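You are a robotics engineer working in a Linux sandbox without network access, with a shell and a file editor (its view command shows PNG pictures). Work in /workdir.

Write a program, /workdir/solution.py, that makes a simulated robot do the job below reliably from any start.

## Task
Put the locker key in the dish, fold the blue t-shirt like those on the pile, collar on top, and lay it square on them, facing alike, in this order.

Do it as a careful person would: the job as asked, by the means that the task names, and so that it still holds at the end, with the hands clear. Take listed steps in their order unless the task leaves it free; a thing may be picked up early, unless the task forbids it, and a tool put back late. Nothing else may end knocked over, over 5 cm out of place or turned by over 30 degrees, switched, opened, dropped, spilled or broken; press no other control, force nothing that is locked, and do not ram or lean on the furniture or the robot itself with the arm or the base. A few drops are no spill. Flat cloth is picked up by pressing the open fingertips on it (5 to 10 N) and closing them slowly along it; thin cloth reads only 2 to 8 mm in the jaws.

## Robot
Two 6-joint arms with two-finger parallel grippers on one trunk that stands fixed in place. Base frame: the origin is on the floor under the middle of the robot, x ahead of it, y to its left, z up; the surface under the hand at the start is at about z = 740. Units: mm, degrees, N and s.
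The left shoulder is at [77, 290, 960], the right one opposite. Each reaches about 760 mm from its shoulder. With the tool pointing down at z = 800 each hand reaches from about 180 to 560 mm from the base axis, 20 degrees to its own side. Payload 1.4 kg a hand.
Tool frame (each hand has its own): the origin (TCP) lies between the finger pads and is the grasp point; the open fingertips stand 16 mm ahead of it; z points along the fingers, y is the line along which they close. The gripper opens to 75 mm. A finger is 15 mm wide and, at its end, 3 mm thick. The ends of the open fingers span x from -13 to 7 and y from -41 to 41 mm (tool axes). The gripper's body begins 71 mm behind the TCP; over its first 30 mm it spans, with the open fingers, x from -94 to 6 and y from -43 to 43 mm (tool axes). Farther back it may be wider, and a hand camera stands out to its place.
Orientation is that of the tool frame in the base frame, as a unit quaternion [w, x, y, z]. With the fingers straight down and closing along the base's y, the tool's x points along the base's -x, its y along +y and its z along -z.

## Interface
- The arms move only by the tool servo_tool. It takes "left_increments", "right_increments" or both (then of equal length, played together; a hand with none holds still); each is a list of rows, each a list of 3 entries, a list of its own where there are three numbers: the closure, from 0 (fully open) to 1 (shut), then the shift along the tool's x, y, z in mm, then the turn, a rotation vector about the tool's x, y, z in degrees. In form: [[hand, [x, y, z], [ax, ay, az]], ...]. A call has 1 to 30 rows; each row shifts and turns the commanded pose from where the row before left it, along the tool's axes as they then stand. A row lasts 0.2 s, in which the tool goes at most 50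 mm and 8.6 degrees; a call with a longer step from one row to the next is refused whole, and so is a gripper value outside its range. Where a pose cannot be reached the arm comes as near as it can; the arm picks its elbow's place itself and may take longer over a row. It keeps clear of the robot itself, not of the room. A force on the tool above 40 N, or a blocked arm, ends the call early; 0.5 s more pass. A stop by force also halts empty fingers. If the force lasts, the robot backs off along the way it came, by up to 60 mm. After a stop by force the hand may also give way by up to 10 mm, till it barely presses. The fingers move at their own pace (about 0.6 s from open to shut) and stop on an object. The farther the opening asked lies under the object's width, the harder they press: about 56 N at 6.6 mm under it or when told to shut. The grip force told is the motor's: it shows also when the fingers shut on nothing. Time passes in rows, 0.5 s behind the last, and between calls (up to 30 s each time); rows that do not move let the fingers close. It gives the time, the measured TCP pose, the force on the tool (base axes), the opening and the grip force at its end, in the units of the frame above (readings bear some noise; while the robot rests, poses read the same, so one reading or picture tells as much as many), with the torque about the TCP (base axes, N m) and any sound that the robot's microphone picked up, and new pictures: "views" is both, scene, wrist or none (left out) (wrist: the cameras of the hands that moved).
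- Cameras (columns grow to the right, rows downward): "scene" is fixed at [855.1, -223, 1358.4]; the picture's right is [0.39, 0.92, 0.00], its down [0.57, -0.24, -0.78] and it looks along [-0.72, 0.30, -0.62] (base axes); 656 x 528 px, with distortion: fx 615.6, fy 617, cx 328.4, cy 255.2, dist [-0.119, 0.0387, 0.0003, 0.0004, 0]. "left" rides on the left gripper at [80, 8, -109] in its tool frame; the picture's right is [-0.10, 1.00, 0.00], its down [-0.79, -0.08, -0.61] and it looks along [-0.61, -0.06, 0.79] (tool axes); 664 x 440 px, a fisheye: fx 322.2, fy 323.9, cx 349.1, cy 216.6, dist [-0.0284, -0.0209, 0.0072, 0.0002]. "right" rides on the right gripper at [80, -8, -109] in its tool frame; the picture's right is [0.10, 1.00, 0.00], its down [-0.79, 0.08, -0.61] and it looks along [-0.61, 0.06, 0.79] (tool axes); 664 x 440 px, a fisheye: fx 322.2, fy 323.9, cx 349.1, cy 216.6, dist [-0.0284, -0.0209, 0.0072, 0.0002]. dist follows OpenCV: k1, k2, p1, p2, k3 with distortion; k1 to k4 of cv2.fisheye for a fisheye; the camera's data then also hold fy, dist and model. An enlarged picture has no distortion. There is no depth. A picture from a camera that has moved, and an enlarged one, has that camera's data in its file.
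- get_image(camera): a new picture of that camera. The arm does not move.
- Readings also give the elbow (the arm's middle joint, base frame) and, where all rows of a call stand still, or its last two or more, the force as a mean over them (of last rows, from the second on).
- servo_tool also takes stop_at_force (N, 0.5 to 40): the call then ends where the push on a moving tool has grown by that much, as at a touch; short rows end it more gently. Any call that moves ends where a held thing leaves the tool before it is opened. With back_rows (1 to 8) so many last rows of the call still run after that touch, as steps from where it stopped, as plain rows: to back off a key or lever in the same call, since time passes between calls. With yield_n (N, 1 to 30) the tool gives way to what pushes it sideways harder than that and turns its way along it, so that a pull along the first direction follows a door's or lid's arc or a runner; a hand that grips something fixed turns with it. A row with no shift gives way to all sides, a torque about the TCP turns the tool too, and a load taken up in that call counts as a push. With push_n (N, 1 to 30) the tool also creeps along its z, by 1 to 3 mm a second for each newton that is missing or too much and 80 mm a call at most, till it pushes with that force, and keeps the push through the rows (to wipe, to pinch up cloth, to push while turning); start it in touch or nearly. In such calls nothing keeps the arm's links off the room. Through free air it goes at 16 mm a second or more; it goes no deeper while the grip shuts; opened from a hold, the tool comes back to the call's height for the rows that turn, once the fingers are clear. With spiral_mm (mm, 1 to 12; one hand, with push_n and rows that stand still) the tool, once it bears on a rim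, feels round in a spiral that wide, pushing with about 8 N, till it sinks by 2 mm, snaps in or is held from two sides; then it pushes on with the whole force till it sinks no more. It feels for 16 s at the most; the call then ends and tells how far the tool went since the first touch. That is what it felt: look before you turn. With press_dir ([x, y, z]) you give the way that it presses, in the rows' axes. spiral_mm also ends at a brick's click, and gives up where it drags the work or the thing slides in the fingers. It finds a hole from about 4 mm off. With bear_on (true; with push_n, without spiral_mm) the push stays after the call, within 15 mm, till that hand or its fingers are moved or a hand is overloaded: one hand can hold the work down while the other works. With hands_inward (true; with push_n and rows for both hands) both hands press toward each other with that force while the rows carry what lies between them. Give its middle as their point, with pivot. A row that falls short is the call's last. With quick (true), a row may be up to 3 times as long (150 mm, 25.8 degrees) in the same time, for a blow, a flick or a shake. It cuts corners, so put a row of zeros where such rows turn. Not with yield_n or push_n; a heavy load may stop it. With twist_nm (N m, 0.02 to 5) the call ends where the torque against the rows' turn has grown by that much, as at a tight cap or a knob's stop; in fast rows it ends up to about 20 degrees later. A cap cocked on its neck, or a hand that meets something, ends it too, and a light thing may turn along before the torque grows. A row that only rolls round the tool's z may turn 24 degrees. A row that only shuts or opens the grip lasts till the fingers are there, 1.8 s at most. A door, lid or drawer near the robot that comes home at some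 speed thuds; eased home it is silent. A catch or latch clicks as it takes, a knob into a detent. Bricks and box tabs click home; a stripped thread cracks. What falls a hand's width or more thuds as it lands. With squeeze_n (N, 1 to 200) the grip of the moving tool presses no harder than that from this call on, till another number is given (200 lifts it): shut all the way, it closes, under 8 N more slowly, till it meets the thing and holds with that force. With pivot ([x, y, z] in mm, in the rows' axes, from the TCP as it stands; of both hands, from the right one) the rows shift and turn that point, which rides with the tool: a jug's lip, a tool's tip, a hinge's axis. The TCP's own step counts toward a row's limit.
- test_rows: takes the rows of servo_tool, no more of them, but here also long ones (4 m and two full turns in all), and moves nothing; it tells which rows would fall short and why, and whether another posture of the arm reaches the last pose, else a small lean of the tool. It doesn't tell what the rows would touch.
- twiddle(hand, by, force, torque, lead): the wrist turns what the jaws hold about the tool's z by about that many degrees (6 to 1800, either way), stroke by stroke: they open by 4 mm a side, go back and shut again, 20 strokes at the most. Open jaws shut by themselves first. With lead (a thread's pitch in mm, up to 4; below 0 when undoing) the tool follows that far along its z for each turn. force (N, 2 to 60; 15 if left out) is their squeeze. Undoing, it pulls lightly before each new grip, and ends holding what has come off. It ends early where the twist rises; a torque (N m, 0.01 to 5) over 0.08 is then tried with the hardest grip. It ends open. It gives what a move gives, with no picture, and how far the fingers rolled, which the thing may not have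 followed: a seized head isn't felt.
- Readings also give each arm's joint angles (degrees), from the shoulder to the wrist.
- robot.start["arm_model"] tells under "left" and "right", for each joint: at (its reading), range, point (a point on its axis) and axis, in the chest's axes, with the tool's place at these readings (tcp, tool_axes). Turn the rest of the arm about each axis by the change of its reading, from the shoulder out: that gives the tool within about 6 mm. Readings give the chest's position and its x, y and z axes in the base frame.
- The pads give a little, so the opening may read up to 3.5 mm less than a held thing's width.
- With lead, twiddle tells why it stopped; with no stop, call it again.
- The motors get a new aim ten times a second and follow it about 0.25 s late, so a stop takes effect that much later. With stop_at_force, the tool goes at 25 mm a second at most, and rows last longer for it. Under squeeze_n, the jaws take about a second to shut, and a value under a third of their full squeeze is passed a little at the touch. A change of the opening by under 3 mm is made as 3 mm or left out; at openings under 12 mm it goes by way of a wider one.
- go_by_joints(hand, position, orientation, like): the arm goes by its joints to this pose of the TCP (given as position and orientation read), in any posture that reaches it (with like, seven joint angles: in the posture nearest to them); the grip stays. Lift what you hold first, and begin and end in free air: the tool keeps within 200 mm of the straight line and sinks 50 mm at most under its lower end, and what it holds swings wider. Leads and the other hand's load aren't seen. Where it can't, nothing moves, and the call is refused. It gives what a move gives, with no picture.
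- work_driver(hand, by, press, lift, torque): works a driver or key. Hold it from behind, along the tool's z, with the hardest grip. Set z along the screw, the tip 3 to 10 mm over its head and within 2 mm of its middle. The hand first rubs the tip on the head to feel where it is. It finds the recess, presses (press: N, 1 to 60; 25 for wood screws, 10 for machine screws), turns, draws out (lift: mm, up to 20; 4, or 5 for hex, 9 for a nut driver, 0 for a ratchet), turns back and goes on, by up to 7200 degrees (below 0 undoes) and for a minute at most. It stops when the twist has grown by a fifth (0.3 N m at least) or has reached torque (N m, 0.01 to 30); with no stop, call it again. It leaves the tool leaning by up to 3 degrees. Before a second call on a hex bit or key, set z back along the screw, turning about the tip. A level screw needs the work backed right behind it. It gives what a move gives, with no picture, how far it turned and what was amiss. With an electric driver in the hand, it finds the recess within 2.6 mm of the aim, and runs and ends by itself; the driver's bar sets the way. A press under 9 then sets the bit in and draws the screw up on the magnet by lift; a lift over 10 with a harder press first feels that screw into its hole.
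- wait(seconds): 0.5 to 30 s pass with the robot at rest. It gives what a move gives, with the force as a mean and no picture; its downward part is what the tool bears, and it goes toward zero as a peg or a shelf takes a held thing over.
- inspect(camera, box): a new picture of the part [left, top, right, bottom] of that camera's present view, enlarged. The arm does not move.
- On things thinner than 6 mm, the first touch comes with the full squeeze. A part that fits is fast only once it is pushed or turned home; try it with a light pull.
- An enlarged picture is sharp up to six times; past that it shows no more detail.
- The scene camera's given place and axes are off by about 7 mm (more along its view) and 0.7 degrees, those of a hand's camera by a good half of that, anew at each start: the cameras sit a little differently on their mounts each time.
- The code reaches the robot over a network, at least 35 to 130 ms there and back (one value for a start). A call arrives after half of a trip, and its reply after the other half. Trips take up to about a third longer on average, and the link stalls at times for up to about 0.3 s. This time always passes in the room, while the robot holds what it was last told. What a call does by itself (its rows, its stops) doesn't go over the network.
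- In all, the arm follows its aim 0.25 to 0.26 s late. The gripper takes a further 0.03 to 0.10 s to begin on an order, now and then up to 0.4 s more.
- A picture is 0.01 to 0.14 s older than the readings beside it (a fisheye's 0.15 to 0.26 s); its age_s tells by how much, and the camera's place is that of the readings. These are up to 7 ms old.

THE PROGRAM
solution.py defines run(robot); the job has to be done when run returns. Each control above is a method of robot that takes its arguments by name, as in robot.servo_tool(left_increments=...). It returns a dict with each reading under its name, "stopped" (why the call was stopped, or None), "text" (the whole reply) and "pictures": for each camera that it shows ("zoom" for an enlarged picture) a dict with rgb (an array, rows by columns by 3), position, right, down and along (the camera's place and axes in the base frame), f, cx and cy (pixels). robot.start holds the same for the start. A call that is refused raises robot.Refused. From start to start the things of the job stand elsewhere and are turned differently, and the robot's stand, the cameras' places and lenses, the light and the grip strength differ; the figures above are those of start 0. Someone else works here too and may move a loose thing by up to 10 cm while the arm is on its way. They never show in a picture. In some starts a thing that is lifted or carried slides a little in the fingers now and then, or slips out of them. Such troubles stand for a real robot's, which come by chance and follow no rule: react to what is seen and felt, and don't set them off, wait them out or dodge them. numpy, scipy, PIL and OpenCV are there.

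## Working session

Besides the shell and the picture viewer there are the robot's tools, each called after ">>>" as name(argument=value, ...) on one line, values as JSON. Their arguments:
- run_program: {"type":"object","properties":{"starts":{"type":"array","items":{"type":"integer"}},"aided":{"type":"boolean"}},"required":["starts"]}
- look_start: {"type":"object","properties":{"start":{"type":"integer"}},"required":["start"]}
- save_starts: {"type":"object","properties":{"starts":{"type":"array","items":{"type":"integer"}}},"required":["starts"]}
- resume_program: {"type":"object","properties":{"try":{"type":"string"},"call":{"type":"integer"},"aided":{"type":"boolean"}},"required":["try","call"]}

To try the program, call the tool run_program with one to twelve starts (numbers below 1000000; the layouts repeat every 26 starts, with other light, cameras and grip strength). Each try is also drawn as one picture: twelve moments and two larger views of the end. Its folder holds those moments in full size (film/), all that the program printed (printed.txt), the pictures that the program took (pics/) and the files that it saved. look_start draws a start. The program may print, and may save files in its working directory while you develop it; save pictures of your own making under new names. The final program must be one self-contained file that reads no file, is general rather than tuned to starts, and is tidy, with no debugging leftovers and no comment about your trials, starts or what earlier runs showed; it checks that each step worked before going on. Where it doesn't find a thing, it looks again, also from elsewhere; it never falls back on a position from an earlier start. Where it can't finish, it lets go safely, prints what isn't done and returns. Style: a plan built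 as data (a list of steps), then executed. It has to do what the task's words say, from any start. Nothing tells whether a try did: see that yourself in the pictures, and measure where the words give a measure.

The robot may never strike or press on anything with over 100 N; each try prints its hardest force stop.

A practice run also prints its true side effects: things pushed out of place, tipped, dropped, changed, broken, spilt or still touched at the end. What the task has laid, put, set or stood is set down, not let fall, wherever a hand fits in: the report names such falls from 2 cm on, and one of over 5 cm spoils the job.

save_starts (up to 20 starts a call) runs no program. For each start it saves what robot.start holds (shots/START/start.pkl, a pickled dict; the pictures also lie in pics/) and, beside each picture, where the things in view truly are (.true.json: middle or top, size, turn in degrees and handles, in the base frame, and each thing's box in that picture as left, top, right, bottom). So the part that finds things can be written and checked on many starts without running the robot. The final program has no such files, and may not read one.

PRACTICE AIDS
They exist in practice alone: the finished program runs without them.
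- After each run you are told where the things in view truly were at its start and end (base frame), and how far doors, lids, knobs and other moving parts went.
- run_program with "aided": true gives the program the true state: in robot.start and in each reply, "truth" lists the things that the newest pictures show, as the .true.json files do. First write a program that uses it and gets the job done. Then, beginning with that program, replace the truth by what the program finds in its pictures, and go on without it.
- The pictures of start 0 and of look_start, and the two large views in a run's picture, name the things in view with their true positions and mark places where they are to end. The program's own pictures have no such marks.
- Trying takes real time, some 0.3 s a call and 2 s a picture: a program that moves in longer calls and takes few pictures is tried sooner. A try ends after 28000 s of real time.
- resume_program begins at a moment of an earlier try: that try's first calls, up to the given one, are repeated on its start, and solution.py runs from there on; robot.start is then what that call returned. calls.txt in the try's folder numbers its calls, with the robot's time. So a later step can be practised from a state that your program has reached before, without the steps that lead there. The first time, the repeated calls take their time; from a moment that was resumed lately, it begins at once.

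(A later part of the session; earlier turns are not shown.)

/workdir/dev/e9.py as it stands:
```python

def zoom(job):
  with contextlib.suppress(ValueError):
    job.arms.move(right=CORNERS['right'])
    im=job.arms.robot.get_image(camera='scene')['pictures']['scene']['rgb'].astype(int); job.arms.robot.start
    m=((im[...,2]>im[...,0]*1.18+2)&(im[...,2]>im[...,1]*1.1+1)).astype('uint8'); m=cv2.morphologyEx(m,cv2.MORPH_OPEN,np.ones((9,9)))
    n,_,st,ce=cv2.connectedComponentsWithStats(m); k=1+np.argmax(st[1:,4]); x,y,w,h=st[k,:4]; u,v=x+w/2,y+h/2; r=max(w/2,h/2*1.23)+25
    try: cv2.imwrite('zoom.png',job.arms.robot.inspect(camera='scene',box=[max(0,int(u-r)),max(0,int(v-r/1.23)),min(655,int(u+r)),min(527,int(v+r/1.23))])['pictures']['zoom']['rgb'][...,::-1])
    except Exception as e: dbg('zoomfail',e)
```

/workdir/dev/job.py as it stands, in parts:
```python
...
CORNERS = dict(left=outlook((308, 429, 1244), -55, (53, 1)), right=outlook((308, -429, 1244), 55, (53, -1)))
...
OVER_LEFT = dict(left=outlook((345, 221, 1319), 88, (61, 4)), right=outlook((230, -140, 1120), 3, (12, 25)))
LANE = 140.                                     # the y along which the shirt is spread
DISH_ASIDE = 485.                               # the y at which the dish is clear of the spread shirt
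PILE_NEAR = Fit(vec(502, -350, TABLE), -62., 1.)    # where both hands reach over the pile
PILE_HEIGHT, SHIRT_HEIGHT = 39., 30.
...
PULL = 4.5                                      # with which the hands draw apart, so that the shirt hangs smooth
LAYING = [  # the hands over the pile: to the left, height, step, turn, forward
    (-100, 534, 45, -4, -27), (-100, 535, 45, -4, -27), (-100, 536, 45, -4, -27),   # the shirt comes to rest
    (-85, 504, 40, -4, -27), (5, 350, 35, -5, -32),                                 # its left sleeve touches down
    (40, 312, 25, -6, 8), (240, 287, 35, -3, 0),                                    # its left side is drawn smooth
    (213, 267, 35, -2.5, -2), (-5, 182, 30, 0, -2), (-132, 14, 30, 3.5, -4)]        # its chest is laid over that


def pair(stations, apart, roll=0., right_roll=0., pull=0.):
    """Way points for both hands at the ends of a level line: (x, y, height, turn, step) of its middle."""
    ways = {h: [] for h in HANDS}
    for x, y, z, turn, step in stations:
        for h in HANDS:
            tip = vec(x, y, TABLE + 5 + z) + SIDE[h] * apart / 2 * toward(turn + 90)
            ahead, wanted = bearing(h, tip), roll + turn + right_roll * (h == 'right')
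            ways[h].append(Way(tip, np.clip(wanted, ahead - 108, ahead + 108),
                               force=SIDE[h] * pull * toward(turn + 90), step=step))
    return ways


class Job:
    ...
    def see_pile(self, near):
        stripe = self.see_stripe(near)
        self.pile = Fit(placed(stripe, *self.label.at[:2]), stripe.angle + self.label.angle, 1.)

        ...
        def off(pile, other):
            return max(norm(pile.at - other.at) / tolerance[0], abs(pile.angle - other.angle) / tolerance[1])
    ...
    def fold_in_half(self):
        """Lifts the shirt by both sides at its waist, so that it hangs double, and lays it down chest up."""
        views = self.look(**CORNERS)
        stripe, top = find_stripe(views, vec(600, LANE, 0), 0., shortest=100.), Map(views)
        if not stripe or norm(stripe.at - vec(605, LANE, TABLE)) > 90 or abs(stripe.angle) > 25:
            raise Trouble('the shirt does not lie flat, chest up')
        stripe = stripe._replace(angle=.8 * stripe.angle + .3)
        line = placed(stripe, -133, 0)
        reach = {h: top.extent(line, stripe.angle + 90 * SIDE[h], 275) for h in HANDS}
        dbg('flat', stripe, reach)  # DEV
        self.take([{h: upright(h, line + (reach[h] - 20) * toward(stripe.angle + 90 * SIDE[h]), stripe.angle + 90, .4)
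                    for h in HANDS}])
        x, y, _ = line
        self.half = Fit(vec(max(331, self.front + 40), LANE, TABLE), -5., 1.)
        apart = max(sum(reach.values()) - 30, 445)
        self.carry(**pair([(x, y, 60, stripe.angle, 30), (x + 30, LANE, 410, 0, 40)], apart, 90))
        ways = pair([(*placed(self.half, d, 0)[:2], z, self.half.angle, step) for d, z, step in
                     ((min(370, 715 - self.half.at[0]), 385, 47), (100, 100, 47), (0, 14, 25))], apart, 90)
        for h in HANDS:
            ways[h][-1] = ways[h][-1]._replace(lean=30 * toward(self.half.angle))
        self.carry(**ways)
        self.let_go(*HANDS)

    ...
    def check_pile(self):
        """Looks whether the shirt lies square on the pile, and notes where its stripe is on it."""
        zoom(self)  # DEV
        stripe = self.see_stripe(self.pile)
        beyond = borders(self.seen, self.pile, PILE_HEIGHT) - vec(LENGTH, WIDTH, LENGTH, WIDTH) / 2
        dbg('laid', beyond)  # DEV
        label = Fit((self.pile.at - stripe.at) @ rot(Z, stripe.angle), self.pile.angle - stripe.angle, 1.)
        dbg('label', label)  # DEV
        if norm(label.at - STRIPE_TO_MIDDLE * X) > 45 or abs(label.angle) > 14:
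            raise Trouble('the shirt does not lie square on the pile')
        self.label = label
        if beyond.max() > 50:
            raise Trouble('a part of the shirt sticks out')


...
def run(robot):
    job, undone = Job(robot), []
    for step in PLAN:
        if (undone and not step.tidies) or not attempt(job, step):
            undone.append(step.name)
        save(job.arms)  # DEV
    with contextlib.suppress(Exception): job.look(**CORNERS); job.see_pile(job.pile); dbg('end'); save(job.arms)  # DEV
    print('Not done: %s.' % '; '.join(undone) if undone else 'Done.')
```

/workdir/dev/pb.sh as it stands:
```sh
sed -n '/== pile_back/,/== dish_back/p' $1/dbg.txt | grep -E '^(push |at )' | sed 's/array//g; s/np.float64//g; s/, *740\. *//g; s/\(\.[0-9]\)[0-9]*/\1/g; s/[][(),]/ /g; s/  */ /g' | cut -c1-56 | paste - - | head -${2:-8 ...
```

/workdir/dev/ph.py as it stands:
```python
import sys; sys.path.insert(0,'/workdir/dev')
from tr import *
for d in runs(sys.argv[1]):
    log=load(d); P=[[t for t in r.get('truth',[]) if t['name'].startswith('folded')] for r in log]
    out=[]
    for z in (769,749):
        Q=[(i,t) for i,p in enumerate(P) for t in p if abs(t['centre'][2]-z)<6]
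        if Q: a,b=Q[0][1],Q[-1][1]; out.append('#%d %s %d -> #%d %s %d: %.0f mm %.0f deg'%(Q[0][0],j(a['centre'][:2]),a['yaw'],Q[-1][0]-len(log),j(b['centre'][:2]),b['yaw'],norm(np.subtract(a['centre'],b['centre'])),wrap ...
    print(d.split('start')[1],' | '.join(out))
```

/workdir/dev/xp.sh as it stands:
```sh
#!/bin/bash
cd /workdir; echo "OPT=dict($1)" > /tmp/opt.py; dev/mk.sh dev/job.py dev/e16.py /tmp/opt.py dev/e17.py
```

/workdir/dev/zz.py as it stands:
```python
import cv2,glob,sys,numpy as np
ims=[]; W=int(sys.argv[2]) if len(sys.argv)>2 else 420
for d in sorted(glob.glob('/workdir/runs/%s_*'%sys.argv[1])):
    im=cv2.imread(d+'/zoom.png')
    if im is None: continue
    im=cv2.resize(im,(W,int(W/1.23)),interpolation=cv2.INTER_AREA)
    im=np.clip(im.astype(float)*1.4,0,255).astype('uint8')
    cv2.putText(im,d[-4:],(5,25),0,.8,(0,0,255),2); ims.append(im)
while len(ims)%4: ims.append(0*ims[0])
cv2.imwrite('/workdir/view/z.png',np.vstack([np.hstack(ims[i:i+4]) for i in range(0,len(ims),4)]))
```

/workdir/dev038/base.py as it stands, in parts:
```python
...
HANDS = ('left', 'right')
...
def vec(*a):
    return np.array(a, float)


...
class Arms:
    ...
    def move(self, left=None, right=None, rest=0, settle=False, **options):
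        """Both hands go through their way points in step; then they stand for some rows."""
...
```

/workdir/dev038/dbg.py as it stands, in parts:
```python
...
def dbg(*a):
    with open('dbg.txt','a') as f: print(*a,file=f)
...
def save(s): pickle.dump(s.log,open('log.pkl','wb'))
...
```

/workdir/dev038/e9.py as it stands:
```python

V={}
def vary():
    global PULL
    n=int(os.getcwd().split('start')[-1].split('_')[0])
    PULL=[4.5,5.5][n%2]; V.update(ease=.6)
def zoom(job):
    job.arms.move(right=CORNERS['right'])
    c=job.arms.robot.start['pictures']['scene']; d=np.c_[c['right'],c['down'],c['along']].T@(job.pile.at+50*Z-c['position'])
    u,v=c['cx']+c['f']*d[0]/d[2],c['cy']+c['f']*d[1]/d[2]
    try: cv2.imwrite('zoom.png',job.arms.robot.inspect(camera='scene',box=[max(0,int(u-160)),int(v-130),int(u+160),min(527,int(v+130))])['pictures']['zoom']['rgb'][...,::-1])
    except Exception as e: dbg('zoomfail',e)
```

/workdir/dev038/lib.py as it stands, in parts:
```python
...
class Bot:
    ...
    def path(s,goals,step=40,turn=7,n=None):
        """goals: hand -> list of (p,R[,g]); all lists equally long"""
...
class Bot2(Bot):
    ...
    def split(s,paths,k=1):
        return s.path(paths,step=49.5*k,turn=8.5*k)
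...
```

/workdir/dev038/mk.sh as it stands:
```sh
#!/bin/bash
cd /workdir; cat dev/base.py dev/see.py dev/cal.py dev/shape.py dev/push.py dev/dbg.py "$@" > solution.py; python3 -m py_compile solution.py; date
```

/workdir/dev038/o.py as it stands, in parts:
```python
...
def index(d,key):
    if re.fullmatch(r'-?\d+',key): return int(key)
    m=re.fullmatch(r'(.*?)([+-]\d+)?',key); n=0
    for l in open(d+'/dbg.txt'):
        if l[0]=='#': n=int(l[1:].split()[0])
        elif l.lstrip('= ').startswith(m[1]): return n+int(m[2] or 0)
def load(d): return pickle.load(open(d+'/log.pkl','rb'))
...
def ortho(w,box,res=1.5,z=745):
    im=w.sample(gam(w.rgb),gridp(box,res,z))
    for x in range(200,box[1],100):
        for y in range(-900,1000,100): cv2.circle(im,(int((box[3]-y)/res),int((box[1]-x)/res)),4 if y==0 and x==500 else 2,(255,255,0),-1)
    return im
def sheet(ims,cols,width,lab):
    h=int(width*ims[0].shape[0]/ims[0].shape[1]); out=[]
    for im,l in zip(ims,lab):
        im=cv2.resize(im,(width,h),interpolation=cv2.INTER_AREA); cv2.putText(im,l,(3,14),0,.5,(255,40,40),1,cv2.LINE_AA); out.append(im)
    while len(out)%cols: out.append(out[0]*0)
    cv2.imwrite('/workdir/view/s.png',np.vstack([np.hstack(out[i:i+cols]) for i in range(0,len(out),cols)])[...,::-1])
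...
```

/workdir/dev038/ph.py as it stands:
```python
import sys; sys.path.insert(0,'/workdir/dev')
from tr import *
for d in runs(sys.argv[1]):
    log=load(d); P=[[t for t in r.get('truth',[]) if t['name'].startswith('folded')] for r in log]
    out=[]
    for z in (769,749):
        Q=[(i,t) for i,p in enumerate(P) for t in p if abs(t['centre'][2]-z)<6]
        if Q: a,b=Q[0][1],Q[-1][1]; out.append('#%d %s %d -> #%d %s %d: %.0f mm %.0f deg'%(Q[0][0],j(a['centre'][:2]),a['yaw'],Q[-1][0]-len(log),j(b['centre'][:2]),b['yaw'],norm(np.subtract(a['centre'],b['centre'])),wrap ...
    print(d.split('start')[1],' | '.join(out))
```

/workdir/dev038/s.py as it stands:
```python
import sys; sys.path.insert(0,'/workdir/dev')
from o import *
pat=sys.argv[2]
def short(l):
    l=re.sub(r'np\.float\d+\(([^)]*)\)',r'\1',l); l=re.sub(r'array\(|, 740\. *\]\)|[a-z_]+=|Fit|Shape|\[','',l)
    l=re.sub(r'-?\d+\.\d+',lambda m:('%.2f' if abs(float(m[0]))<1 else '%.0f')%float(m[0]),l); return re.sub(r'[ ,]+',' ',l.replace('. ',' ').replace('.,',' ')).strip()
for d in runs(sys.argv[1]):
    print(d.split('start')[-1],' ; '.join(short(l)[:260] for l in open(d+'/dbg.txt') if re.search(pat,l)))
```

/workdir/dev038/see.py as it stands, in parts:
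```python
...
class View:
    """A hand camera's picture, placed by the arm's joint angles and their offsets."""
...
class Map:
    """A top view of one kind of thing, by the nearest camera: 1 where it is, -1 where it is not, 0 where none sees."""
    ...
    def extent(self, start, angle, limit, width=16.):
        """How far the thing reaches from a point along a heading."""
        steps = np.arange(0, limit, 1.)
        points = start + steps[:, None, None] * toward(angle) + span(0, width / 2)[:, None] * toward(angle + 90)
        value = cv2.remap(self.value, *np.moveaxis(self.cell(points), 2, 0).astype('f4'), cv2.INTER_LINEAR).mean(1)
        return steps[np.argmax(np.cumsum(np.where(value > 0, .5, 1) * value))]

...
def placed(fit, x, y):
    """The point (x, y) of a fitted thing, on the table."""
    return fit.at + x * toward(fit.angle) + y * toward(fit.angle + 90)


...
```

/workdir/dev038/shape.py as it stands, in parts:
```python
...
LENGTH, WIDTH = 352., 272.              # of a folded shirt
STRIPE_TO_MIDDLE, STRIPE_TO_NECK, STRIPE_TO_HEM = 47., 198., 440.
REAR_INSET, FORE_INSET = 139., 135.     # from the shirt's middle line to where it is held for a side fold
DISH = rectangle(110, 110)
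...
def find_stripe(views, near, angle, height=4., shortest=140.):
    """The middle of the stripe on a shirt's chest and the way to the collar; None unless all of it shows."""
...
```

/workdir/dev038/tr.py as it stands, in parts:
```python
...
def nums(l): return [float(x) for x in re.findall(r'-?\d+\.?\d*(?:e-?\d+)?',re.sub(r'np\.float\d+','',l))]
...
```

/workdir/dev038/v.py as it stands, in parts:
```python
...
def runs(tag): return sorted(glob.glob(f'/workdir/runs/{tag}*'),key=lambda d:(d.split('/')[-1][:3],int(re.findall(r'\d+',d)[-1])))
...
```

```bash
cd /workdir && python3 - <<'E'
s=open('dev/job.py').read()
old=s[s.index("        stripe = stripe._replace(angle=.8"):s.index("        reach = {h: top.extent(line")]
new='''        # The long side shows the body's heading better than the stripe does; a shirt that lies short holds slack.
        side = top.extent(placed(stripe, -180, 0), stripe.angle + 90, 290, 30)
        shoulder = placed(stripe, top.extent(placed(stripe, 0, 110), stripe.angle, 260, 30), 110)
        slack = np.clip(SHOULDER_LINE - shoulder[0], -35, 35)
        stripe = stripe._replace(angle=stripe.angle + np.clip((HALF_BODY - side) / np.pi, -7, 7) - .055 * slack)
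        line = placed(stripe, .42 * slack - STRIPE_TO_WAIST, 0)
        dbg('slack', slack, side)  # DEV
'''
s=s.replace(old,new)
s=s.replace("LANE = 140.                                     # the y along which the shirt is spread\n","LANE = 140.                                     # the y along which the shirt is spread\nSHOULDER_LINE = 726.                            # the x to which its shoulders then reach\n")
a=s.index("LAYING = ["); b=s.index("def pair(")
s=s[:a]+'''LAYING = [  # the hands over the pile: to the left, height, step, turn, forward
    (-104, 534, 45, -4, -23), (-104, 535, 45, -4, -23), (-104, 536, 45, -4, -23),   # the shirt comes to rest
    (-89, 504, 40, -4, -23), (1, 350, 35, -5, -28),                                 # its left sleeve touches down
    (36, 312, 25, -6, 12), (228, 287, 35, -3, 4),                                   # its left side is drawn smooth
    (202, 267, 35, -2.5, 2), (-7, 182, 30, 0, 2), (-133, 14, 30, 3.2, 0)]           # its chest is laid over that


'''+s[b:]
s=s.replace("        zoom(self)  # DEV\n","")
s=s.replace("job.see_pile(job.pile); dbg('end'); save(job.arms)","job.see_pile(job.pile); dbg('end'); zoom(job); save(job.arms)")
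open('dev/job.py','w').write(s)
s=open('dev/shape.py').read()
s=s.replace("STRIPE_TO_MIDDLE, STRIPE_TO_NECK, STRIPE_TO_HEM = 47., 198., 440.\n","HALF_BODY = 243.                        # of the shirt laid flat\nSTRIPE_TO_MIDDLE, STRIPE_TO_NECK, STRIPE_TO_WAIST, STRIPE_TO_HEM = 47., 198., 133., 440.\n")
open('dev/shape.py','w').write(s)
open('dev/e9.py','w').write('''
def zoom(job):
    job.arms.move(right=CORNERS['right'])
    c=job.arms.robot.get_image(camera='scene')['pictures']['scene']
    P=np.array([placed(job.pile,x,y)+z*Z for x in (-190,190) for y in (-150,150) for z in (0,70)])
    d=(P-c['position'])@np.c_[c['right'],c['down'],c['along']]; uv=d[:,:2]/d[:,2:]; uv=uv*(1-.1*(uv*uv).sum(1,keepdims=True))*c['f']+[c['cx'],c['cy']]
    (u,v),(w,h)=(uv.min(0)+uv.max(0))/2,np.ptp(uv,axis=0); r=max(w/2,h/2*1.23)
    try: cv2.imwrite('zoom.png',job.arms.robot.inspect(camera='scene',box=[max(0,int(u-r)),max(0,int(v-r/1.23)),min(655,int(u+r)),min(527,int(v+r/1.23))])['pictures']['zoom']['rgb'][...,::-1])
    except Exception as e: dbg('zoomfail',e)
''')
E
bash dev/mk.sh dev/job.py dev/e9.py; python3 dev/fake.py none "0,290,(560,-440,5)" 2>&1 | tail -3; python3 - <<'E'
import sys; sys.path.insert(0,'/workdir/dev')
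from tr import *
for d in runs('052'):
    log=load(d)
    for l in open(d+'/dbg.txt'):
        if l[0]=='#': n=int(l[1:].split()[0])
        if l.startswith('flat'): break
    views=[View(log[n],h,log[-1]['offsets'][h]) for h in HANDS]
    stripe,top=find_stripe(views, vec(600, 140, 0), 0., shortest=100.),Map(views)
    side = top.extent(placed(stripe, -180, 0), stripe.angle + 90, 290, 30)
    shoulder = placed(stripe, top.extent(placed(stripe, 0, 110), stripe.angle, 260, 30), 110)
    slack = np.clip(726 - shoulder[0], -35, 35)
    print(d[-4:],side,round(slack),round(nums(l)[3],1),round(stripe.angle + np.clip((243 - side) / np.pi, -7, 7) - .055 * slack,1))
E
```

```text
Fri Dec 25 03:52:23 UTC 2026
    g['Map'].extent=lambda s,st,a,limit,width=16:{275:237,180:135,100:62}[limit]
                                                 ~~~~~~~~~~~~~~~~~~~~~~~~^^^^^^^
KeyError: 290
1253 231.0 4 -2.6 -0.1
1254 243.0 -13 6.3 8.2
1255 243.0 26 5.3 4.8
1256 242.0 -17 3.5 5.3
1259 236.0 12 3.5 5.6
1260 241.0 -25 4.8 7.6
1261 236.0 -5 3.3 6.3
1264 237.0 16 5.1 7.1
1265 253.0 -19 2.8 1.1
1266 249.0 -35 5.7 6.7
1267 227.0 14 1.8 6.2
1276 232.0 -1 0.9 4.3
```

```bash
cd /workdir && sed -i 's/{275:237,180:135,100:62}/{275:237,180:135,100:62,290:240,260:125}/' dev/fake.py; python3 dev/fake.py none "0,290,(560,-440,5)" 2>&1 | tail -3 | cut -c1-100
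```

```text
== pile_back push [-176. -101.  -20.   52.] 2.7047749491013646 69.81099839937913 [  2.8 -19.8   0. ]
== pile_back push [-176. -101.  -20.   36.] 1.7158772315625215 -130.4516118367966 [ 18.5 -17.3   0. 
== pile_back push [-128.  133.  -90.   21.] 6.600813199128017 84.91200997233025 [ -2.7 -19.8   0. ]
```

>>> run_program(starts=[1269,1271,1272,1273,1254,1256,1261,1267,1257,1251,1249,1266], aided=true)

```text
start 1269: the program ran to its end; ended at 420 s after 167 calls; force stops 0; side effects: none; picture: runs/053_start1269/film.png
truly, at the start (base frame, mm): locker key middle [289.0, -116.0, 748.0], turned 91.0 degrees; dish top [354.0, 405.0, 744.0], turned -62.0 degrees; blue t-shirt middle [417.0, 16.0, 755.0], its own corners (two of the hem, then the upper outer ends) [[598.0, 304.0, 742.0], [237.0, 276.0, 742.0], [322.0, 12.0, 741.0], [511.0, 31.0, 741.0]], the middle of its top edge [403.0, -71.0, 772.0], 39% lying open; folded blue t-shirt middle [410.0, -438.0, 769.0], turned -88.0 degrees; folded blue t-shirt middle [427.0, -443.0, 749.0], turned -90.0 degrees; dish middle [354.0, 405.0, 752.0], turned -62.0 degrees
truly, at the end (base frame, mm): locker key middle [359.0, 411.0, 752.0], turned 174.0 degrees; dish top [357.0, 411.0, 744.0], turned -63.0 degrees; blue t-shirt middle [395.0, -429.0, 791.0], its own corners (two of the hem, then the upper outer ends) [[511.0, -441.0, 786.0], [533.0, -522.0, 790.0], [430.0, -405.0, 791.0], [426.0, -456.0, 780.0]], the middle of its top edge [593.0, -420.0, 781.0], 30% lying open
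Done.

start 1271: the program ran to its end; ended at 369 s after 140 calls; force stops 0; side effects: none; picture: runs/053_start1271/film.png
truly, at the start (base frame, mm): locker key middle [374.0, -274.0, 748.0], turned 87.0 degrees; dish top [371.0, 250.0, 744.0], turned -88.0 degrees; blue t-shirt middle [517.0, -84.0, 755.0], its own corners (two of the hem, then the upper outer ends) [[698.0, 204.0, 742.0], [337.0, 176.0, 742.0], [422.0, -88.0, 741.0], [611.0, -69.0, 741.0]], the middle of its top edge [503.0, -171.0, 772.0], 39% lying open; dish middle [371.0, 250.0, 752.0], turned -88.0 degrees; folded blue t-shirt middle [552.0, -549.0, 769.0], turned -83.0 degrees; folded blue t-shirt middle [568.0, -548.0, 749.0], turned -85.0 degrees
truly, at the end (base frame, mm): locker key middle [372.0, 248.0, 752.0], turned 134.0 degrees; dish top [372.0, 250.0, 744.0], turned -87.0 degrees; blue t-shirt middle [560.0, -557.0, 793.0], its own corners (two of the hem, then the upper outer ends) [[720.0, -513.0, 781.0], [693.0, -623.0, 781.0], [597.0, -538.0, 784.0], [594.0, -582.0, 780.0]], the middle of its top edge [742.0, -539.0, 783.0], 29% lying open
Done.

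start 1272: the program ran to its end; ended at 405 s after 152 calls; force stops 0; side effects: none; picture: runs/053_start1272/film.png
truly, at the start (base frame, mm): locker key middle [328.0, -306.0, 748.0], turned 100.0 degrees; dish top [479.0, 326.0, 744.0], turned -75.0 degrees; blue t-shirt middle [467.0, -84.0, 755.0], its own corners (two of the hem, then the upper outer ends) [[648.0, 204.0, 742.0], [287.0, 176.0, 742.0], [372.0, -88.0, 741.0], [561.0, -69.0, 741.0]], the middle of its top edge [453.0, -171.0, 772.0], 39% lying open; dish middle [479.0, 326.0, 752.0], turned -75.0 degrees; folded blue t-shirt middle [542.0, -533.0, 769.0], turned -82.0 degrees; folded blue t-shirt middle [558.0, -530.0, 749.0], turned -85.0 degrees
truly, at the end (base frame, mm): locker key middle [490.0, 324.0, 752.0], turned -78.0 degrees; dish top [478.0, 337.0, 744.0], turned -75.0 degrees; blue t-shirt middle [532.0, -532.0, 792.0], its own corners (two of the hem, then the upper outer ends) [[660.0, -501.0, 781.0], [700.0, -601.0, 781.0], [564.0, -508.0, 795.0], [545.0, -560.0, 780.0]], the middle of its top edge [712.0, -499.0, 782.0], 29% lying open
Done.

start 1273: the program ran to its end; ended at 383 s after 142 calls; force stops 0; side effects: none; picture: runs/053_start1273/film.png
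truly, at the start (base frame, mm): locker key middle [364.0, -252.0, 748.0], turned 86.0 degrees; dish top [462.0, 310.0, 744.0], turned -61.0 degrees; blue t-shirt middle [517.0, -84.0, 755.0], its own corners (two of the hem, then the upper outer ends) [[698.0, 204.0, 742.0], [337.0, 176.0, 742.0], [422.0, -88.0, 741.0], [611.0, -69.0, 741.0]], the middle of its top edge [503.0, -171.0, 772.0], 39% lying open; dish middle [462.0, 310.0, 752.0], turned -61.0 degrees
truly, at the end (base frame, mm): locker key middle [462.0, 312.0, 752.0], turned 148.0 degrees; dish top [466.0, 316.0, 744.0], turned -59.0 degrees; blue t-shirt middle [503.0, -576.0, 789.0], its own corners (two of the hem, then the upper outer ends) [[639.0, -568.0, 781.0], [650.0, -703.0, 778.0], [520.0, -586.0, 784.0], [545.0, -628.0, 780.0]], the middle of its top edge [676.0, -577.0, 785.0], 29% lying open
Done.

start 1254: the program ran to its end; ended at 365 s after 137 calls; force stops 0; side effects: none; picture: runs/053_start1254/film.png
truly, at the start (base frame, mm): locker key middle [361.0, -160.0, 748.0], turned 70.0 degrees; dish top [474.0, 393.0, 744.0], turned -54.0 degrees; blue t-shirt middle [517.0, 16.0, 755.0], its own corners (two of the hem, then the upper outer ends) [[698.0, 304.0, 742.0], [337.0, 276.0, 742.0], [422.0, 12.0, 741.0], [611.0, 31.0, 741.0]], the middle of its top edge [503.0, -71.0, 772.0], 39% lying open; dish middle [474.0, 393.0, 752.0], turned -54.0 degrees; folded blue t-shirt middle [624.0, -412.0, 769.0], turned -84.0 degrees; folded blue t-shirt middle [640.0, -413.0, 749.0], turned -87.0 degrees
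truly, at the end (base frame, mm): locker key middle [473.0, 402.0, 752.0], turned 147.0 degrees; dish top [475.0, 400.0, 744.0], turned -54.0 degrees; blue t-shirt middle [618.0, -413.0, 790.0], its own corners (two of the hem, then the upper outer ends) [[766.0, -377.0, 781.0], [760.0, -487.0, 781.0], [639.0, -386.0, 784.0], [674.0, -447.0, 780.0]], the middle of its top edge [801.0, -419.0, 781.0], 30% lying open
Done.

start 1256: the program ran to its end; ended at 466 s after 189 calls; force stops 1, the hardest at 40 N; side effects: none; picture: runs/053_start1256/film.png
truly, at the start (base frame, mm): locker key middle [373.0, -114.0, 748.0], turned 94.0 degrees; dish top [476.0, 399.0, 744.0], turned -116.0 degrees; blue t-shirt middle [517.0, 16.0, 755.0], its own corners (two of the hem, then the upper outer ends) [[698.0, 304.0, 742.0], [337.0, 276.0, 742.0], [422.0, 12.0, 741.0], [611.0, 31.0, 741.0]], the middle of its top edge [503.0, -71.0, 772.0], 39% lying open; dish middle [476.0, 399.0, 752.0], turned -116.0 degrees
truly, at the end (base frame, mm): locker key middle [477.0, 417.0, 752.0], turned 163.0 degrees; dish top [479.0, 418.0, 744.0], turned -117.0 degrees; blue t-shirt middle [535.0, -427.0, 792.0], its own corners (two of the hem, then the upper outer ends) [[676.0, -446.0, 781.0], [630.0, -535.0, 785.0], [571.0, -408.0, 789.0], [569.0, -478.0, 780.0]], the middle of its top edge [709.0, -445.0, 782.0], 28% lying open
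Done.

start 1261: the program ran to its end; ended at 388 s after 147 calls; force stops 0; side effects: none; picture: runs/053_start1261/film.png
truly, at the start (base frame, mm): locker key middle [300.0, -273.0, 748.0], turned 57.0 degrees; dish top [384.0, 335.0, 744.0], turned -73.0 degrees; blue t-shirt middle [467.0, -34.0, 755.0], its own corners (two of the hem, then the upper outer ends) [[648.0, 254.0, 742.0], [287.0, 226.0, 742.0], [372.0, -38.0, 741.0], [561.0, -19.0, 741.0]], the middle of its top edge [453.0, -121.0, 772.0], 39% lying open; dish middle [384.0, 335.0, 752.0], turned -73.0 degrees
truly, at the end (base frame, mm): locker key middle [390.0, 343.0, 752.0], turned 150.0 degrees; dish top [387.0, 342.0, 744.0], turned -72.0 degrees; blue t-shirt middle [538.0, -497.0, 791.0], its own corners (two of the hem, then the upper outer ends) [[663.0, -422.0, 781.0], [620.0, -541.0, 792.0], [593.0, -468.0, 784.0], [596.0, -522.0, 780.0]], the middle of its top edge [722.0, -454.0, 781.0], 31% lying open
Done.

start 1267: the program ran to its end; ended at 396 s after 148 calls; force stops 0; side effects: none; picture: runs/053_start1267/film.png
truly, at the start (base frame, mm): locker key middle [304.0, -68.0, 748.0], turned 62.0 degrees; dish top [342.0, 449.0, 744.0], turned -121.0 degrees; blue t-shirt middle [467.0, 66.0, 755.0], its own corners (two of the hem, then the upper outer ends) [[648.0, 354.0, 742.0], [287.0, 326.0, 742.0], [372.0, 62.0, 741.0], [561.0, 81.0, 741.0]], the middle of its top edge [453.0, -21.0, 772.0], 39% lying open; dish middle [342.0, 449.0, 752.0], turned -121.0 degrees
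truly, at the end (base frame, mm): locker key middle [334.0, 441.0, 752.0], turned 163.0 degrees; dish top [335.0, 446.0, 744.0], turned -120.0 degrees; blue t-shirt middle [485.0, -385.0, 792.0], its own corners (two of the hem, then the upper outer ends) [[648.0, -341.0, 781.0], [600.0, -446.0, 781.0], [507.0, -367.0, 786.0], [531.0, -417.0, 780.0]], the middle of its top edge [657.0, -391.0, 781.0], 29% lying open
Done.

start 1257: the program ran to its end; ended at 390 s after 146 calls; force stops 0; side effects: none; picture: runs/053_start1257/film.png
truly, at the start (base frame, mm): locker key middle [435.0, -188.0, 748.0], turned 86.0 degrees; dish top [456.0, 374.0, 744.0], turned -128.0 degrees; blue t-shirt middle [567.0, 16.0, 755.0], its own corners (two of the hem, then the upper outer ends) [[748.0, 304.0, 742.0], [387.0, 276.0, 742.0], [472.0, 12.0, 741.0], [661.0, 31.0, 741.0]], the middle of its top edge [553.0, -71.0, 772.0], 39% lying open; dish middle [456.0, 374.0, 752.0], turned -128.0 degrees; folded blue t-shirt middle [566.0, -418.0, 769.0], turned -80.0 degrees; folded blue t-shirt middle [582.0, -414.0, 749.0], turned -83.0 degrees
truly, at the end (base frame, mm): locker key middle [449.0, 372.0, 752.0], turned 157.0 degrees; dish top [449.0, 377.0, 744.0], turned -127.0 degrees; blue t-shirt middle [527.0, -438.0, 788.0], its own corners (two of the hem, then the upper outer ends) [[640.0, -392.0, 781.0], [694.0, -509.0, 781.0], [588.0, -455.0, 780.0], [550.0, -473.0, 780.0]], the middle of its top edge [700.0, -384.0, 781.0], 30% lying open
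Done.

start 1251: the program ran to its end; ended at 394 s after 145 calls; force stops 0; side effects: none; picture: runs/053_start1251/film.png
truly, at the start (base frame, mm): locker key middle [339.0, -194.0, 748.0], turned 101.0 degrees; dish top [479.0, 390.0, 744.0], turned -88.0 degrees; blue t-shirt middle [467.0, 16.0, 755.0], its own corners (two of the hem, then the upper outer ends) [[648.0, 304.0, 742.0], [287.0, 276.0, 742.0], [372.0, 12.0, 741.0], [561.0, 31.0, 741.0]], the middle of its top edge [453.0, -71.0, 772.0], 39% lying open; dish middle [479.0, 390.0, 752.0], turned -88.0 degrees
truly, at the end (base frame, mm): locker key middle [477.0, 380.0, 752.0], turned 176.0 degrees; dish top [479.0, 391.0, 744.0], turned -87.0 degrees; blue t-shirt middle [518.0, -459.0, 791.0], its own corners (two of the hem, then the upper outer ends) [[644.0, -400.0, 781.0], [642.0, -493.0, 783.0], [572.0, -414.0, 791.0], [571.0, -480.0, 780.0]], the middle of its top edge [701.0, -416.0, 781.0], 30% lying open
Done.

start 1249: the program ran to its end; ended at 350 s after 132 calls; force stops 0; side effects: none; picture: runs/053_start1249/film.png
truly, at the start (base frame, mm): locker key middle [396.0, -120.0, 748.0], turned 91.0 degrees; dish top [476.0, 432.0, 744.0], turned -119.0 degrees; blue t-shirt middle [567.0, 16.0, 755.0], its own corners (two of the hem, then the upper outer ends) [[748.0, 304.0, 742.0], [387.0, 276.0, 742.0], [472.0, 12.0, 741.0], [661.0, 31.0, 741.0]], the middle of its top edge [553.0, -71.0, 772.0], 39% lying open; dish middle [476.0, 432.0, 752.0], turned -119.0 degrees; folded blue t-shirt middle [557.0, -435.0, 769.0], turned -92.0 degrees; folded blue t-shirt middle [574.0, -445.0, 749.0], turned -94.0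 degrees
truly, at the end (base frame, mm): locker key middle [465.0, 426.0, 752.0], turned 180.0 degrees; dish top [471.0, 435.0, 744.0], turned -119.0 degrees; blue t-shirt middle [532.0, -436.0, 791.0], its own corners (two of the hem, then the upper outer ends) [[682.0, -412.0, 781.0], [603.0, -496.0, 785.0], [589.0, -428.0, 784.0], [560.0, -480.0, 780.0]], the middle of its top edge [715.0, -468.0, 781.0], 30% lying open
Done.

start 1266: the program ran to its end; ended at 347 s after 125 calls; force stops 0; side effects: none; picture: runs/053_start1266/film.png
truly, at the start (base frame, mm): locker key middle [302.0, -183.0, 748.0], turned 50.0 degrees; dish top [321.0, 424.0, 744.0], turned -95.0 degrees; blue t-shirt middle [467.0, 16.0, 755.0], its own corners (two of the hem, then the upper outer ends) [[648.0, 304.0, 742.0], [287.0, 276.0, 742.0], [372.0, 12.0, 741.0], [561.0, 31.0, 741.0]], the middle of its top edge [453.0, -71.0, 772.0], 39% lying open; dish middle [321.0, 424.0, 752.0], turned -95.0 degrees
truly, at the end (base frame, mm): locker key middle [324.0, 435.0, 752.0], turned 160.0 degrees; dish top [322.0, 432.0, 744.0], turned -96.0 degrees; blue t-shirt middle [548.0, -394.0, 792.0], its own corners (two of the hem, then the upper outer ends) [[664.0, -437.0, 781.0], [684.0, -506.0, 781.0], [592.0, -380.0, 788.0], [569.0, -436.0, 780.0]], the middle of its top edge [728.0, -410.0, 781.0], 28% lying open
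Done.
```

```bash
cd /workdir; python3 dev/s.py 053 'TROUBLE' | cut -c1-170 | grep TROU; python3 dev/tr.py 053 f | grep -v laid0; python3 dev/ph.py 053 | sed -E 's/#[^:]*://g' | paste - - -; python3 /tmp/hs.py 053 | cut -c1-60 | head -15; python3 dev/zz.py 053 400
```

```text
1249 laid -188,132 -174,-140 156,-129 140,145 | neck 158,2,41 | top 48 hem 120,60
1251 laid -186,119 -182,-156 155,-122 144,126 | neck 161,0,41 | top 38 hem 108,90
1254 laid -165,146 -174,-140 146,-139 151,147 | neck 167,-12,41 | top 40 hem 133,123
1256 laid -158,127 -170,-131 142,-144 166,122 | neck 171,-10,42 | top 47 hem 138,99
1257 laid -207,132 -151,-183 143,-138 123,137 | neck 149,7,41 | top 40 hem 88,121
1261 laid -184,136 -179,-126 156,-138 142,151 | neck 170,-1,41 | top 41 hem 118,50
1266 laid -162,128 -161,-131 159,-139 168,122 | neck 175,-3,41 | top 38 hem 115,142
1267 laid -155,131 -168,-146 154,-134 161,135 | neck 161,-3,41 | top 44 hem 154,109
1269 laid -176,126 -186,-136 137,-149 154,122 | neck 174,-7,42 | top 39 hem 91,108
1271 laid -159,125 -175,-138 150,-142 160,129 | neck 171,-5,43 | top 42 hem 153,116
1272 laid -184,130 -175,-131 140,-138 145,129 | neck 163,1,42 | top 41 hem 111,130
1273 laid -162,132 -169,-151 160,-146 150,128 | neck 158,-11,45 | top 43 hem 121,128
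1249  6 mm -11 deg |  19 mm -14 deg	1251  13 mm -5 deg |  15 mm -8 deg	1254  4 mm -5 deg |  18 mm -10 deg
1256  8 mm -7 deg |  15 mm -9 deg	1257  19 mm -3 deg |  37 mm -10 deg	1261  25 mm 1 deg |  37 mm -5 deg
1266  6 mm -6 deg |  14 mm -11 deg	1267  20 mm 2 deg |  19 mm -7 deg	1269  18 mm -1 deg |  8 mm -5 deg
1271  9 mm -5 deg |  13 mm -8 deg	1272  6 mm 2 deg |  9 mm 0 deg	1273  13 mm -1 deg |  34 mm -6 deg
run st hemL hemR skew back flatang trueaxis hemang x y reach
[[  53.  1249.   -41.   -58.     1.7  139.     1.9    0.3   
 [  53.  1251.   -29.   -97.     4.4  140.5    3.1   -0.6   
 [  53.  1254.   -46.   -25.    -1.5  131.5    7.3    5.    
 [  53.  1256.   -42.   -60.    -4.6  129.5    5.9    3.5   
 [  53.  1257.   -48.   -17.    -7.   119.     3.1   -2.8   
 [  53.  1261.   -59.   -95.     1.5  152.     4.2    0.1   
 [  53.  1266.   -72.    10.    -7.   120.    10.8    7.4   
 [  53.  1267.   -26.   -86.     2.3  131.     0.7    0.9   
 [  53.  1269.   -50.   -63.     4.5  134.5    8.3    0.1   
 [  53.  1271.   -27.  -101.     2.5  131.5    5.9    6.9   
 [  53.  1272.   -33.   -15.     2.   128.5    6.9    4.1   
 [  53.  1273.   -35.    -4.    -5.1  107.     2.    -0.7   
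12 [  53.  1262.2  -42.3  -50.9   -0.5  130.3    5.     2.  
[ 0.   8.2 13.2 37.8  4.1 11.   2.9  3.1  1.4 15.7 14.4  5.3
```

View /workdir/view/z.png

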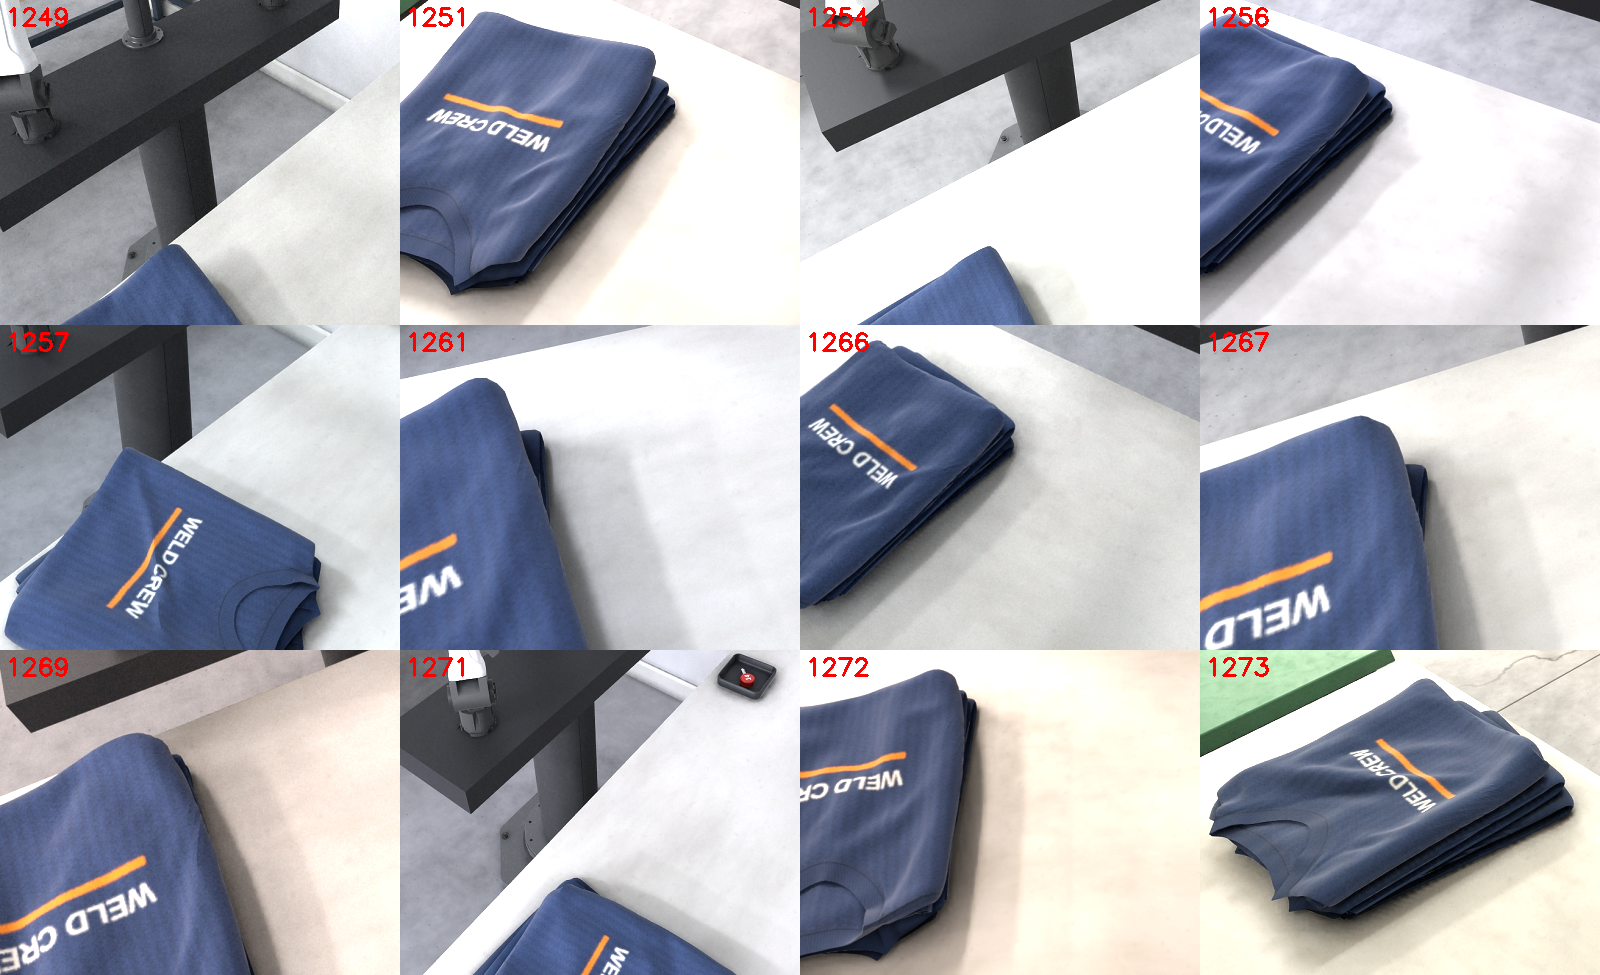

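```bash
cd /workdir && sed -n '/^slack/,/^laid /p' runs/053_start1257/dbg.txt | sed 's/np.float64//g; s/array//g; s/\(\.[0-9]\)[0-9]*/\1/g' | grep -v '^#5[0-9]\|^pile\|^sight' | cut -c1-150; python3 - <<'E'
import sys; sys.path.insert(0,'/workdir/dev')
from o import *
ims=[];lab=[]
for d in runs('053_1257+1273+1266+1261'):
    log=load(d); off=log[-1]['offsets']
    for key,cam,box in (('flat','right',(200,850,-190,460)),('half','right',(220,820,-180,420)),('laid ','right',(240,760,-610,-90))):
        r=log[index(d,key)]; ims.append(ortho(View(r,cam,off[cam]),box,1.3,745 if key!='laid ' else 800)); lab.append(d[-4:]+key)
ims=[cv2.resize(i,(400,400),interpolation=cv2.INTER_AREA) for i in ims]
o=[0,3,6,9,1,4,7,10,2,5,8,11]
sheet([ims[k] for k in o],4,380,[lab[k] for k in o])
E
```

```text
slack 31.3 244.0
flat Fit(at=([603.8, 139.1, 740. ]), angle=(3.0), score=(183.7)) {'left': (235.0), 'right': (201.0)}
choice [(93, 0), (93, 0)]
#61 t=176.8 (5s)  | l [467 343 829] e[2 1 6] F[3 1 2] g45.0 | r [487 -59 825] e[-1 -2  5] F[-7 -5  0] g45.0  
#62 t=180.1 (24s)  | l [461 344 757] e[ 9  1 13] F[0 2 6] g5.0 | r [485 -59 759] e[ 9  2 26] F[-3 -1  8] g5.3  
gaps [5.0, 5.3]
#63 t=183.1 (36s)  | l [ 494  350 1158] e[-6 -6 -3] F[-7 -3 -9] g2.8 | r [ 505  -86 1140] e[  1   6 -15] F[-3 -1 -6] g5.0  
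#64 t=187.8 (48s)  | l [374 351 769] e[-3 -5  0] F[ 2 -2  0] g2.6 | r [345 -86 768] e[4 5 1] F[1 0 1] g4.8  
#65 t=192.4 (22s)  | l [384 356 901] e[ 2  1 -2] F[3 1 0] g32.6 | r [349 -89 896] e[ 3  2 -3] F[4 2 1] g32.8  
== fold_onto_pile
#66 t=198.7 (6s) r | l [384 356 901] e[ 1  1 -2] F[2 1 0] g32.6 | r [ 335  -94 1311] e[ 0  0 -2] F[ 1 -2 -4] g74.8  
mark Fit(at=([ 466.5, -312.9,  740. ]), angle=(-66.8), score=1)
#67 t=202.4 (4s) r | l [383 357 901] e[ 1  1 -2] F[2 1 0] g32.6 | r [ 418 -346  960] e[-2 -1 -1] F[-3  0 -1] g74.8  
#68 t=206.5 (3s)  | l [383 357 900] e[ 1  1 -2] F[2 2 1] g32.6 | r [ 295 -432 1240] e[ 1 -2 -1] F[1 0 1] g74.8  
#69 t=212.1 (6s) l | l [ 367 -227  931] e[2 2 8] F[1 0 2] g72.6 | r [ 294 -432 1240] e[ 0 -2 -1] F[1 1 0] g74.8  
#70 t=217.0 (7s) rl | l [ 294  422 1244] e[ 0  0 -1] F[ 0 -1 -4] g72.6 | r [ 294 -430 1243] e[0 0 2] F[ 0 -2  2] g74.8  
half Fit(at=([467.4, 129.8, 740. ]), angle=(-2.2), score=(175.9)) -1.0 0.8 122.0
#71 t=221.5 (5s) rl | l [372 154 995] e[-2  1  1] F[-4  2 -3] g72.6 | r [551 -29 922] e[ 2 -2  1] F[2 0 1] g74.8  
close Fit(at=([466.5, 133.4, 740. ]), angle=(-2.7), score=(175.3)) Fit(at=([676., 104., 740.]), angle=-3.6, score=0.6)
reach 119.0 193.0 -5.8
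inward -14.0
test left hand would fall short: row 4 (row 4: the arm would meet the other arm; short by 23.0 mm and 1.0 degrees; another posture of the arm reaches 
choice [(-6, 25), (-6, 40)]
#72 t=223.9 (4s)  | l [332  -4 827] e[ 1 -1  7] F[0 0 2] g37.7 | r [615 -34 820] e[1 0 9] F[-2 -2  2] g55.8  
#73 t=227.2 (30s)  | l [324   4 748] e[ 9 -8 14] F[-1  0  7] g2.2 | r [620 -32 753] e[35 14 57] F[-1  0  9] g5.4  
gaps [2.2, 5.4]
#74 t=231.6 (52s)  | l [ 303   27 1282] e[  9  -7 -15] F[ 2 -2 -3] g2.0 | r [ 531 -185 1273] e[-8 15 -7] F[3 4 6] g5.2  
#75 t=234.3 (29s)  | l [ 310 -196 1297] e[  4 -10 -27] F[ 2 -2 -4] g1.9 | r [ 398 -484 1302] e[-5 22 -4] F[-3  7 -8] g5.0  
#76 t=241.0 (86s)  | l [ 332 -211  894] e[ 1 -5  9] F[ 0 -2  2] g1.9 | r [ 446 -491  877] e[-10   7 -11] F[-1  2 -1] g4.9  
#77 t=242.5 (22s)  | l [ 272 -242  813] e[ 2 -6  9] F[-2 10  0] g1.9 | r [ 400 -512  812] e[0 2 9] F[-1  2  3] g4.9  
#78 t=247.2 (28s)  | l [ 274 -230  927] e[ 2  3 -8] F[ 0  4 -3] g33.8 | r [ 403 -514  929] e[-1  0 -8] F[ 0  1 -2] g32.9  
== smooth_collar
#79 t=251.1 (2s)  | l [ 297  424 1244] e[ 2  3 -1] F[1 0 1] g72.8 | r [ 403 -514  929] e[-1 -1 -8] F[ 0  1 -1] g32.9  
#80 t=253.8 (4s) r | l [ 296  426 1244] e[ 2  5 -1] F[ 2 -1  0] g72.8 | r [ 410 -368 1044] e[ 0 -2 -3] F[ 2 -1  0] g75.0  
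laid0 8.0
#81 t=256.0 (2s)  | l [ 296  426 1244] e[ 1  5 -1] F[ 2 -1 -1] g72.8 | r [ 512 -455  833] e[-1  0  6] F[-10   4  -1] g75.0  
#82 t=259.4 (27s)  | l [ 296  426 1244] e[1 5 0] F[ 0 -1  0] g72.8 | r [ 514 -467  801] e[-6  4  2] F[-3  3  1] g75.0  
drawn [11.3 -3.6  2.2] 18.0
#83 t=261.1 (14s)  | l [ 296  426 1244] e[1 5 0] F[ 1 -1 -1] g72.8 | r [ 518 -469  898] e[-2  2 -9] F[-3  1 -3] g75.0  
== check_pile
#84 t=265.3 (4s) r | l [ 296  427 1244] e[1 5 0] F[ 1 -1  0] g72.8 | r [ 334  -95 1312] e[-1 -2 -1] F[ 1 -1 -3] g75.0  
laid [13.7 48.5  4.   9.5]
```

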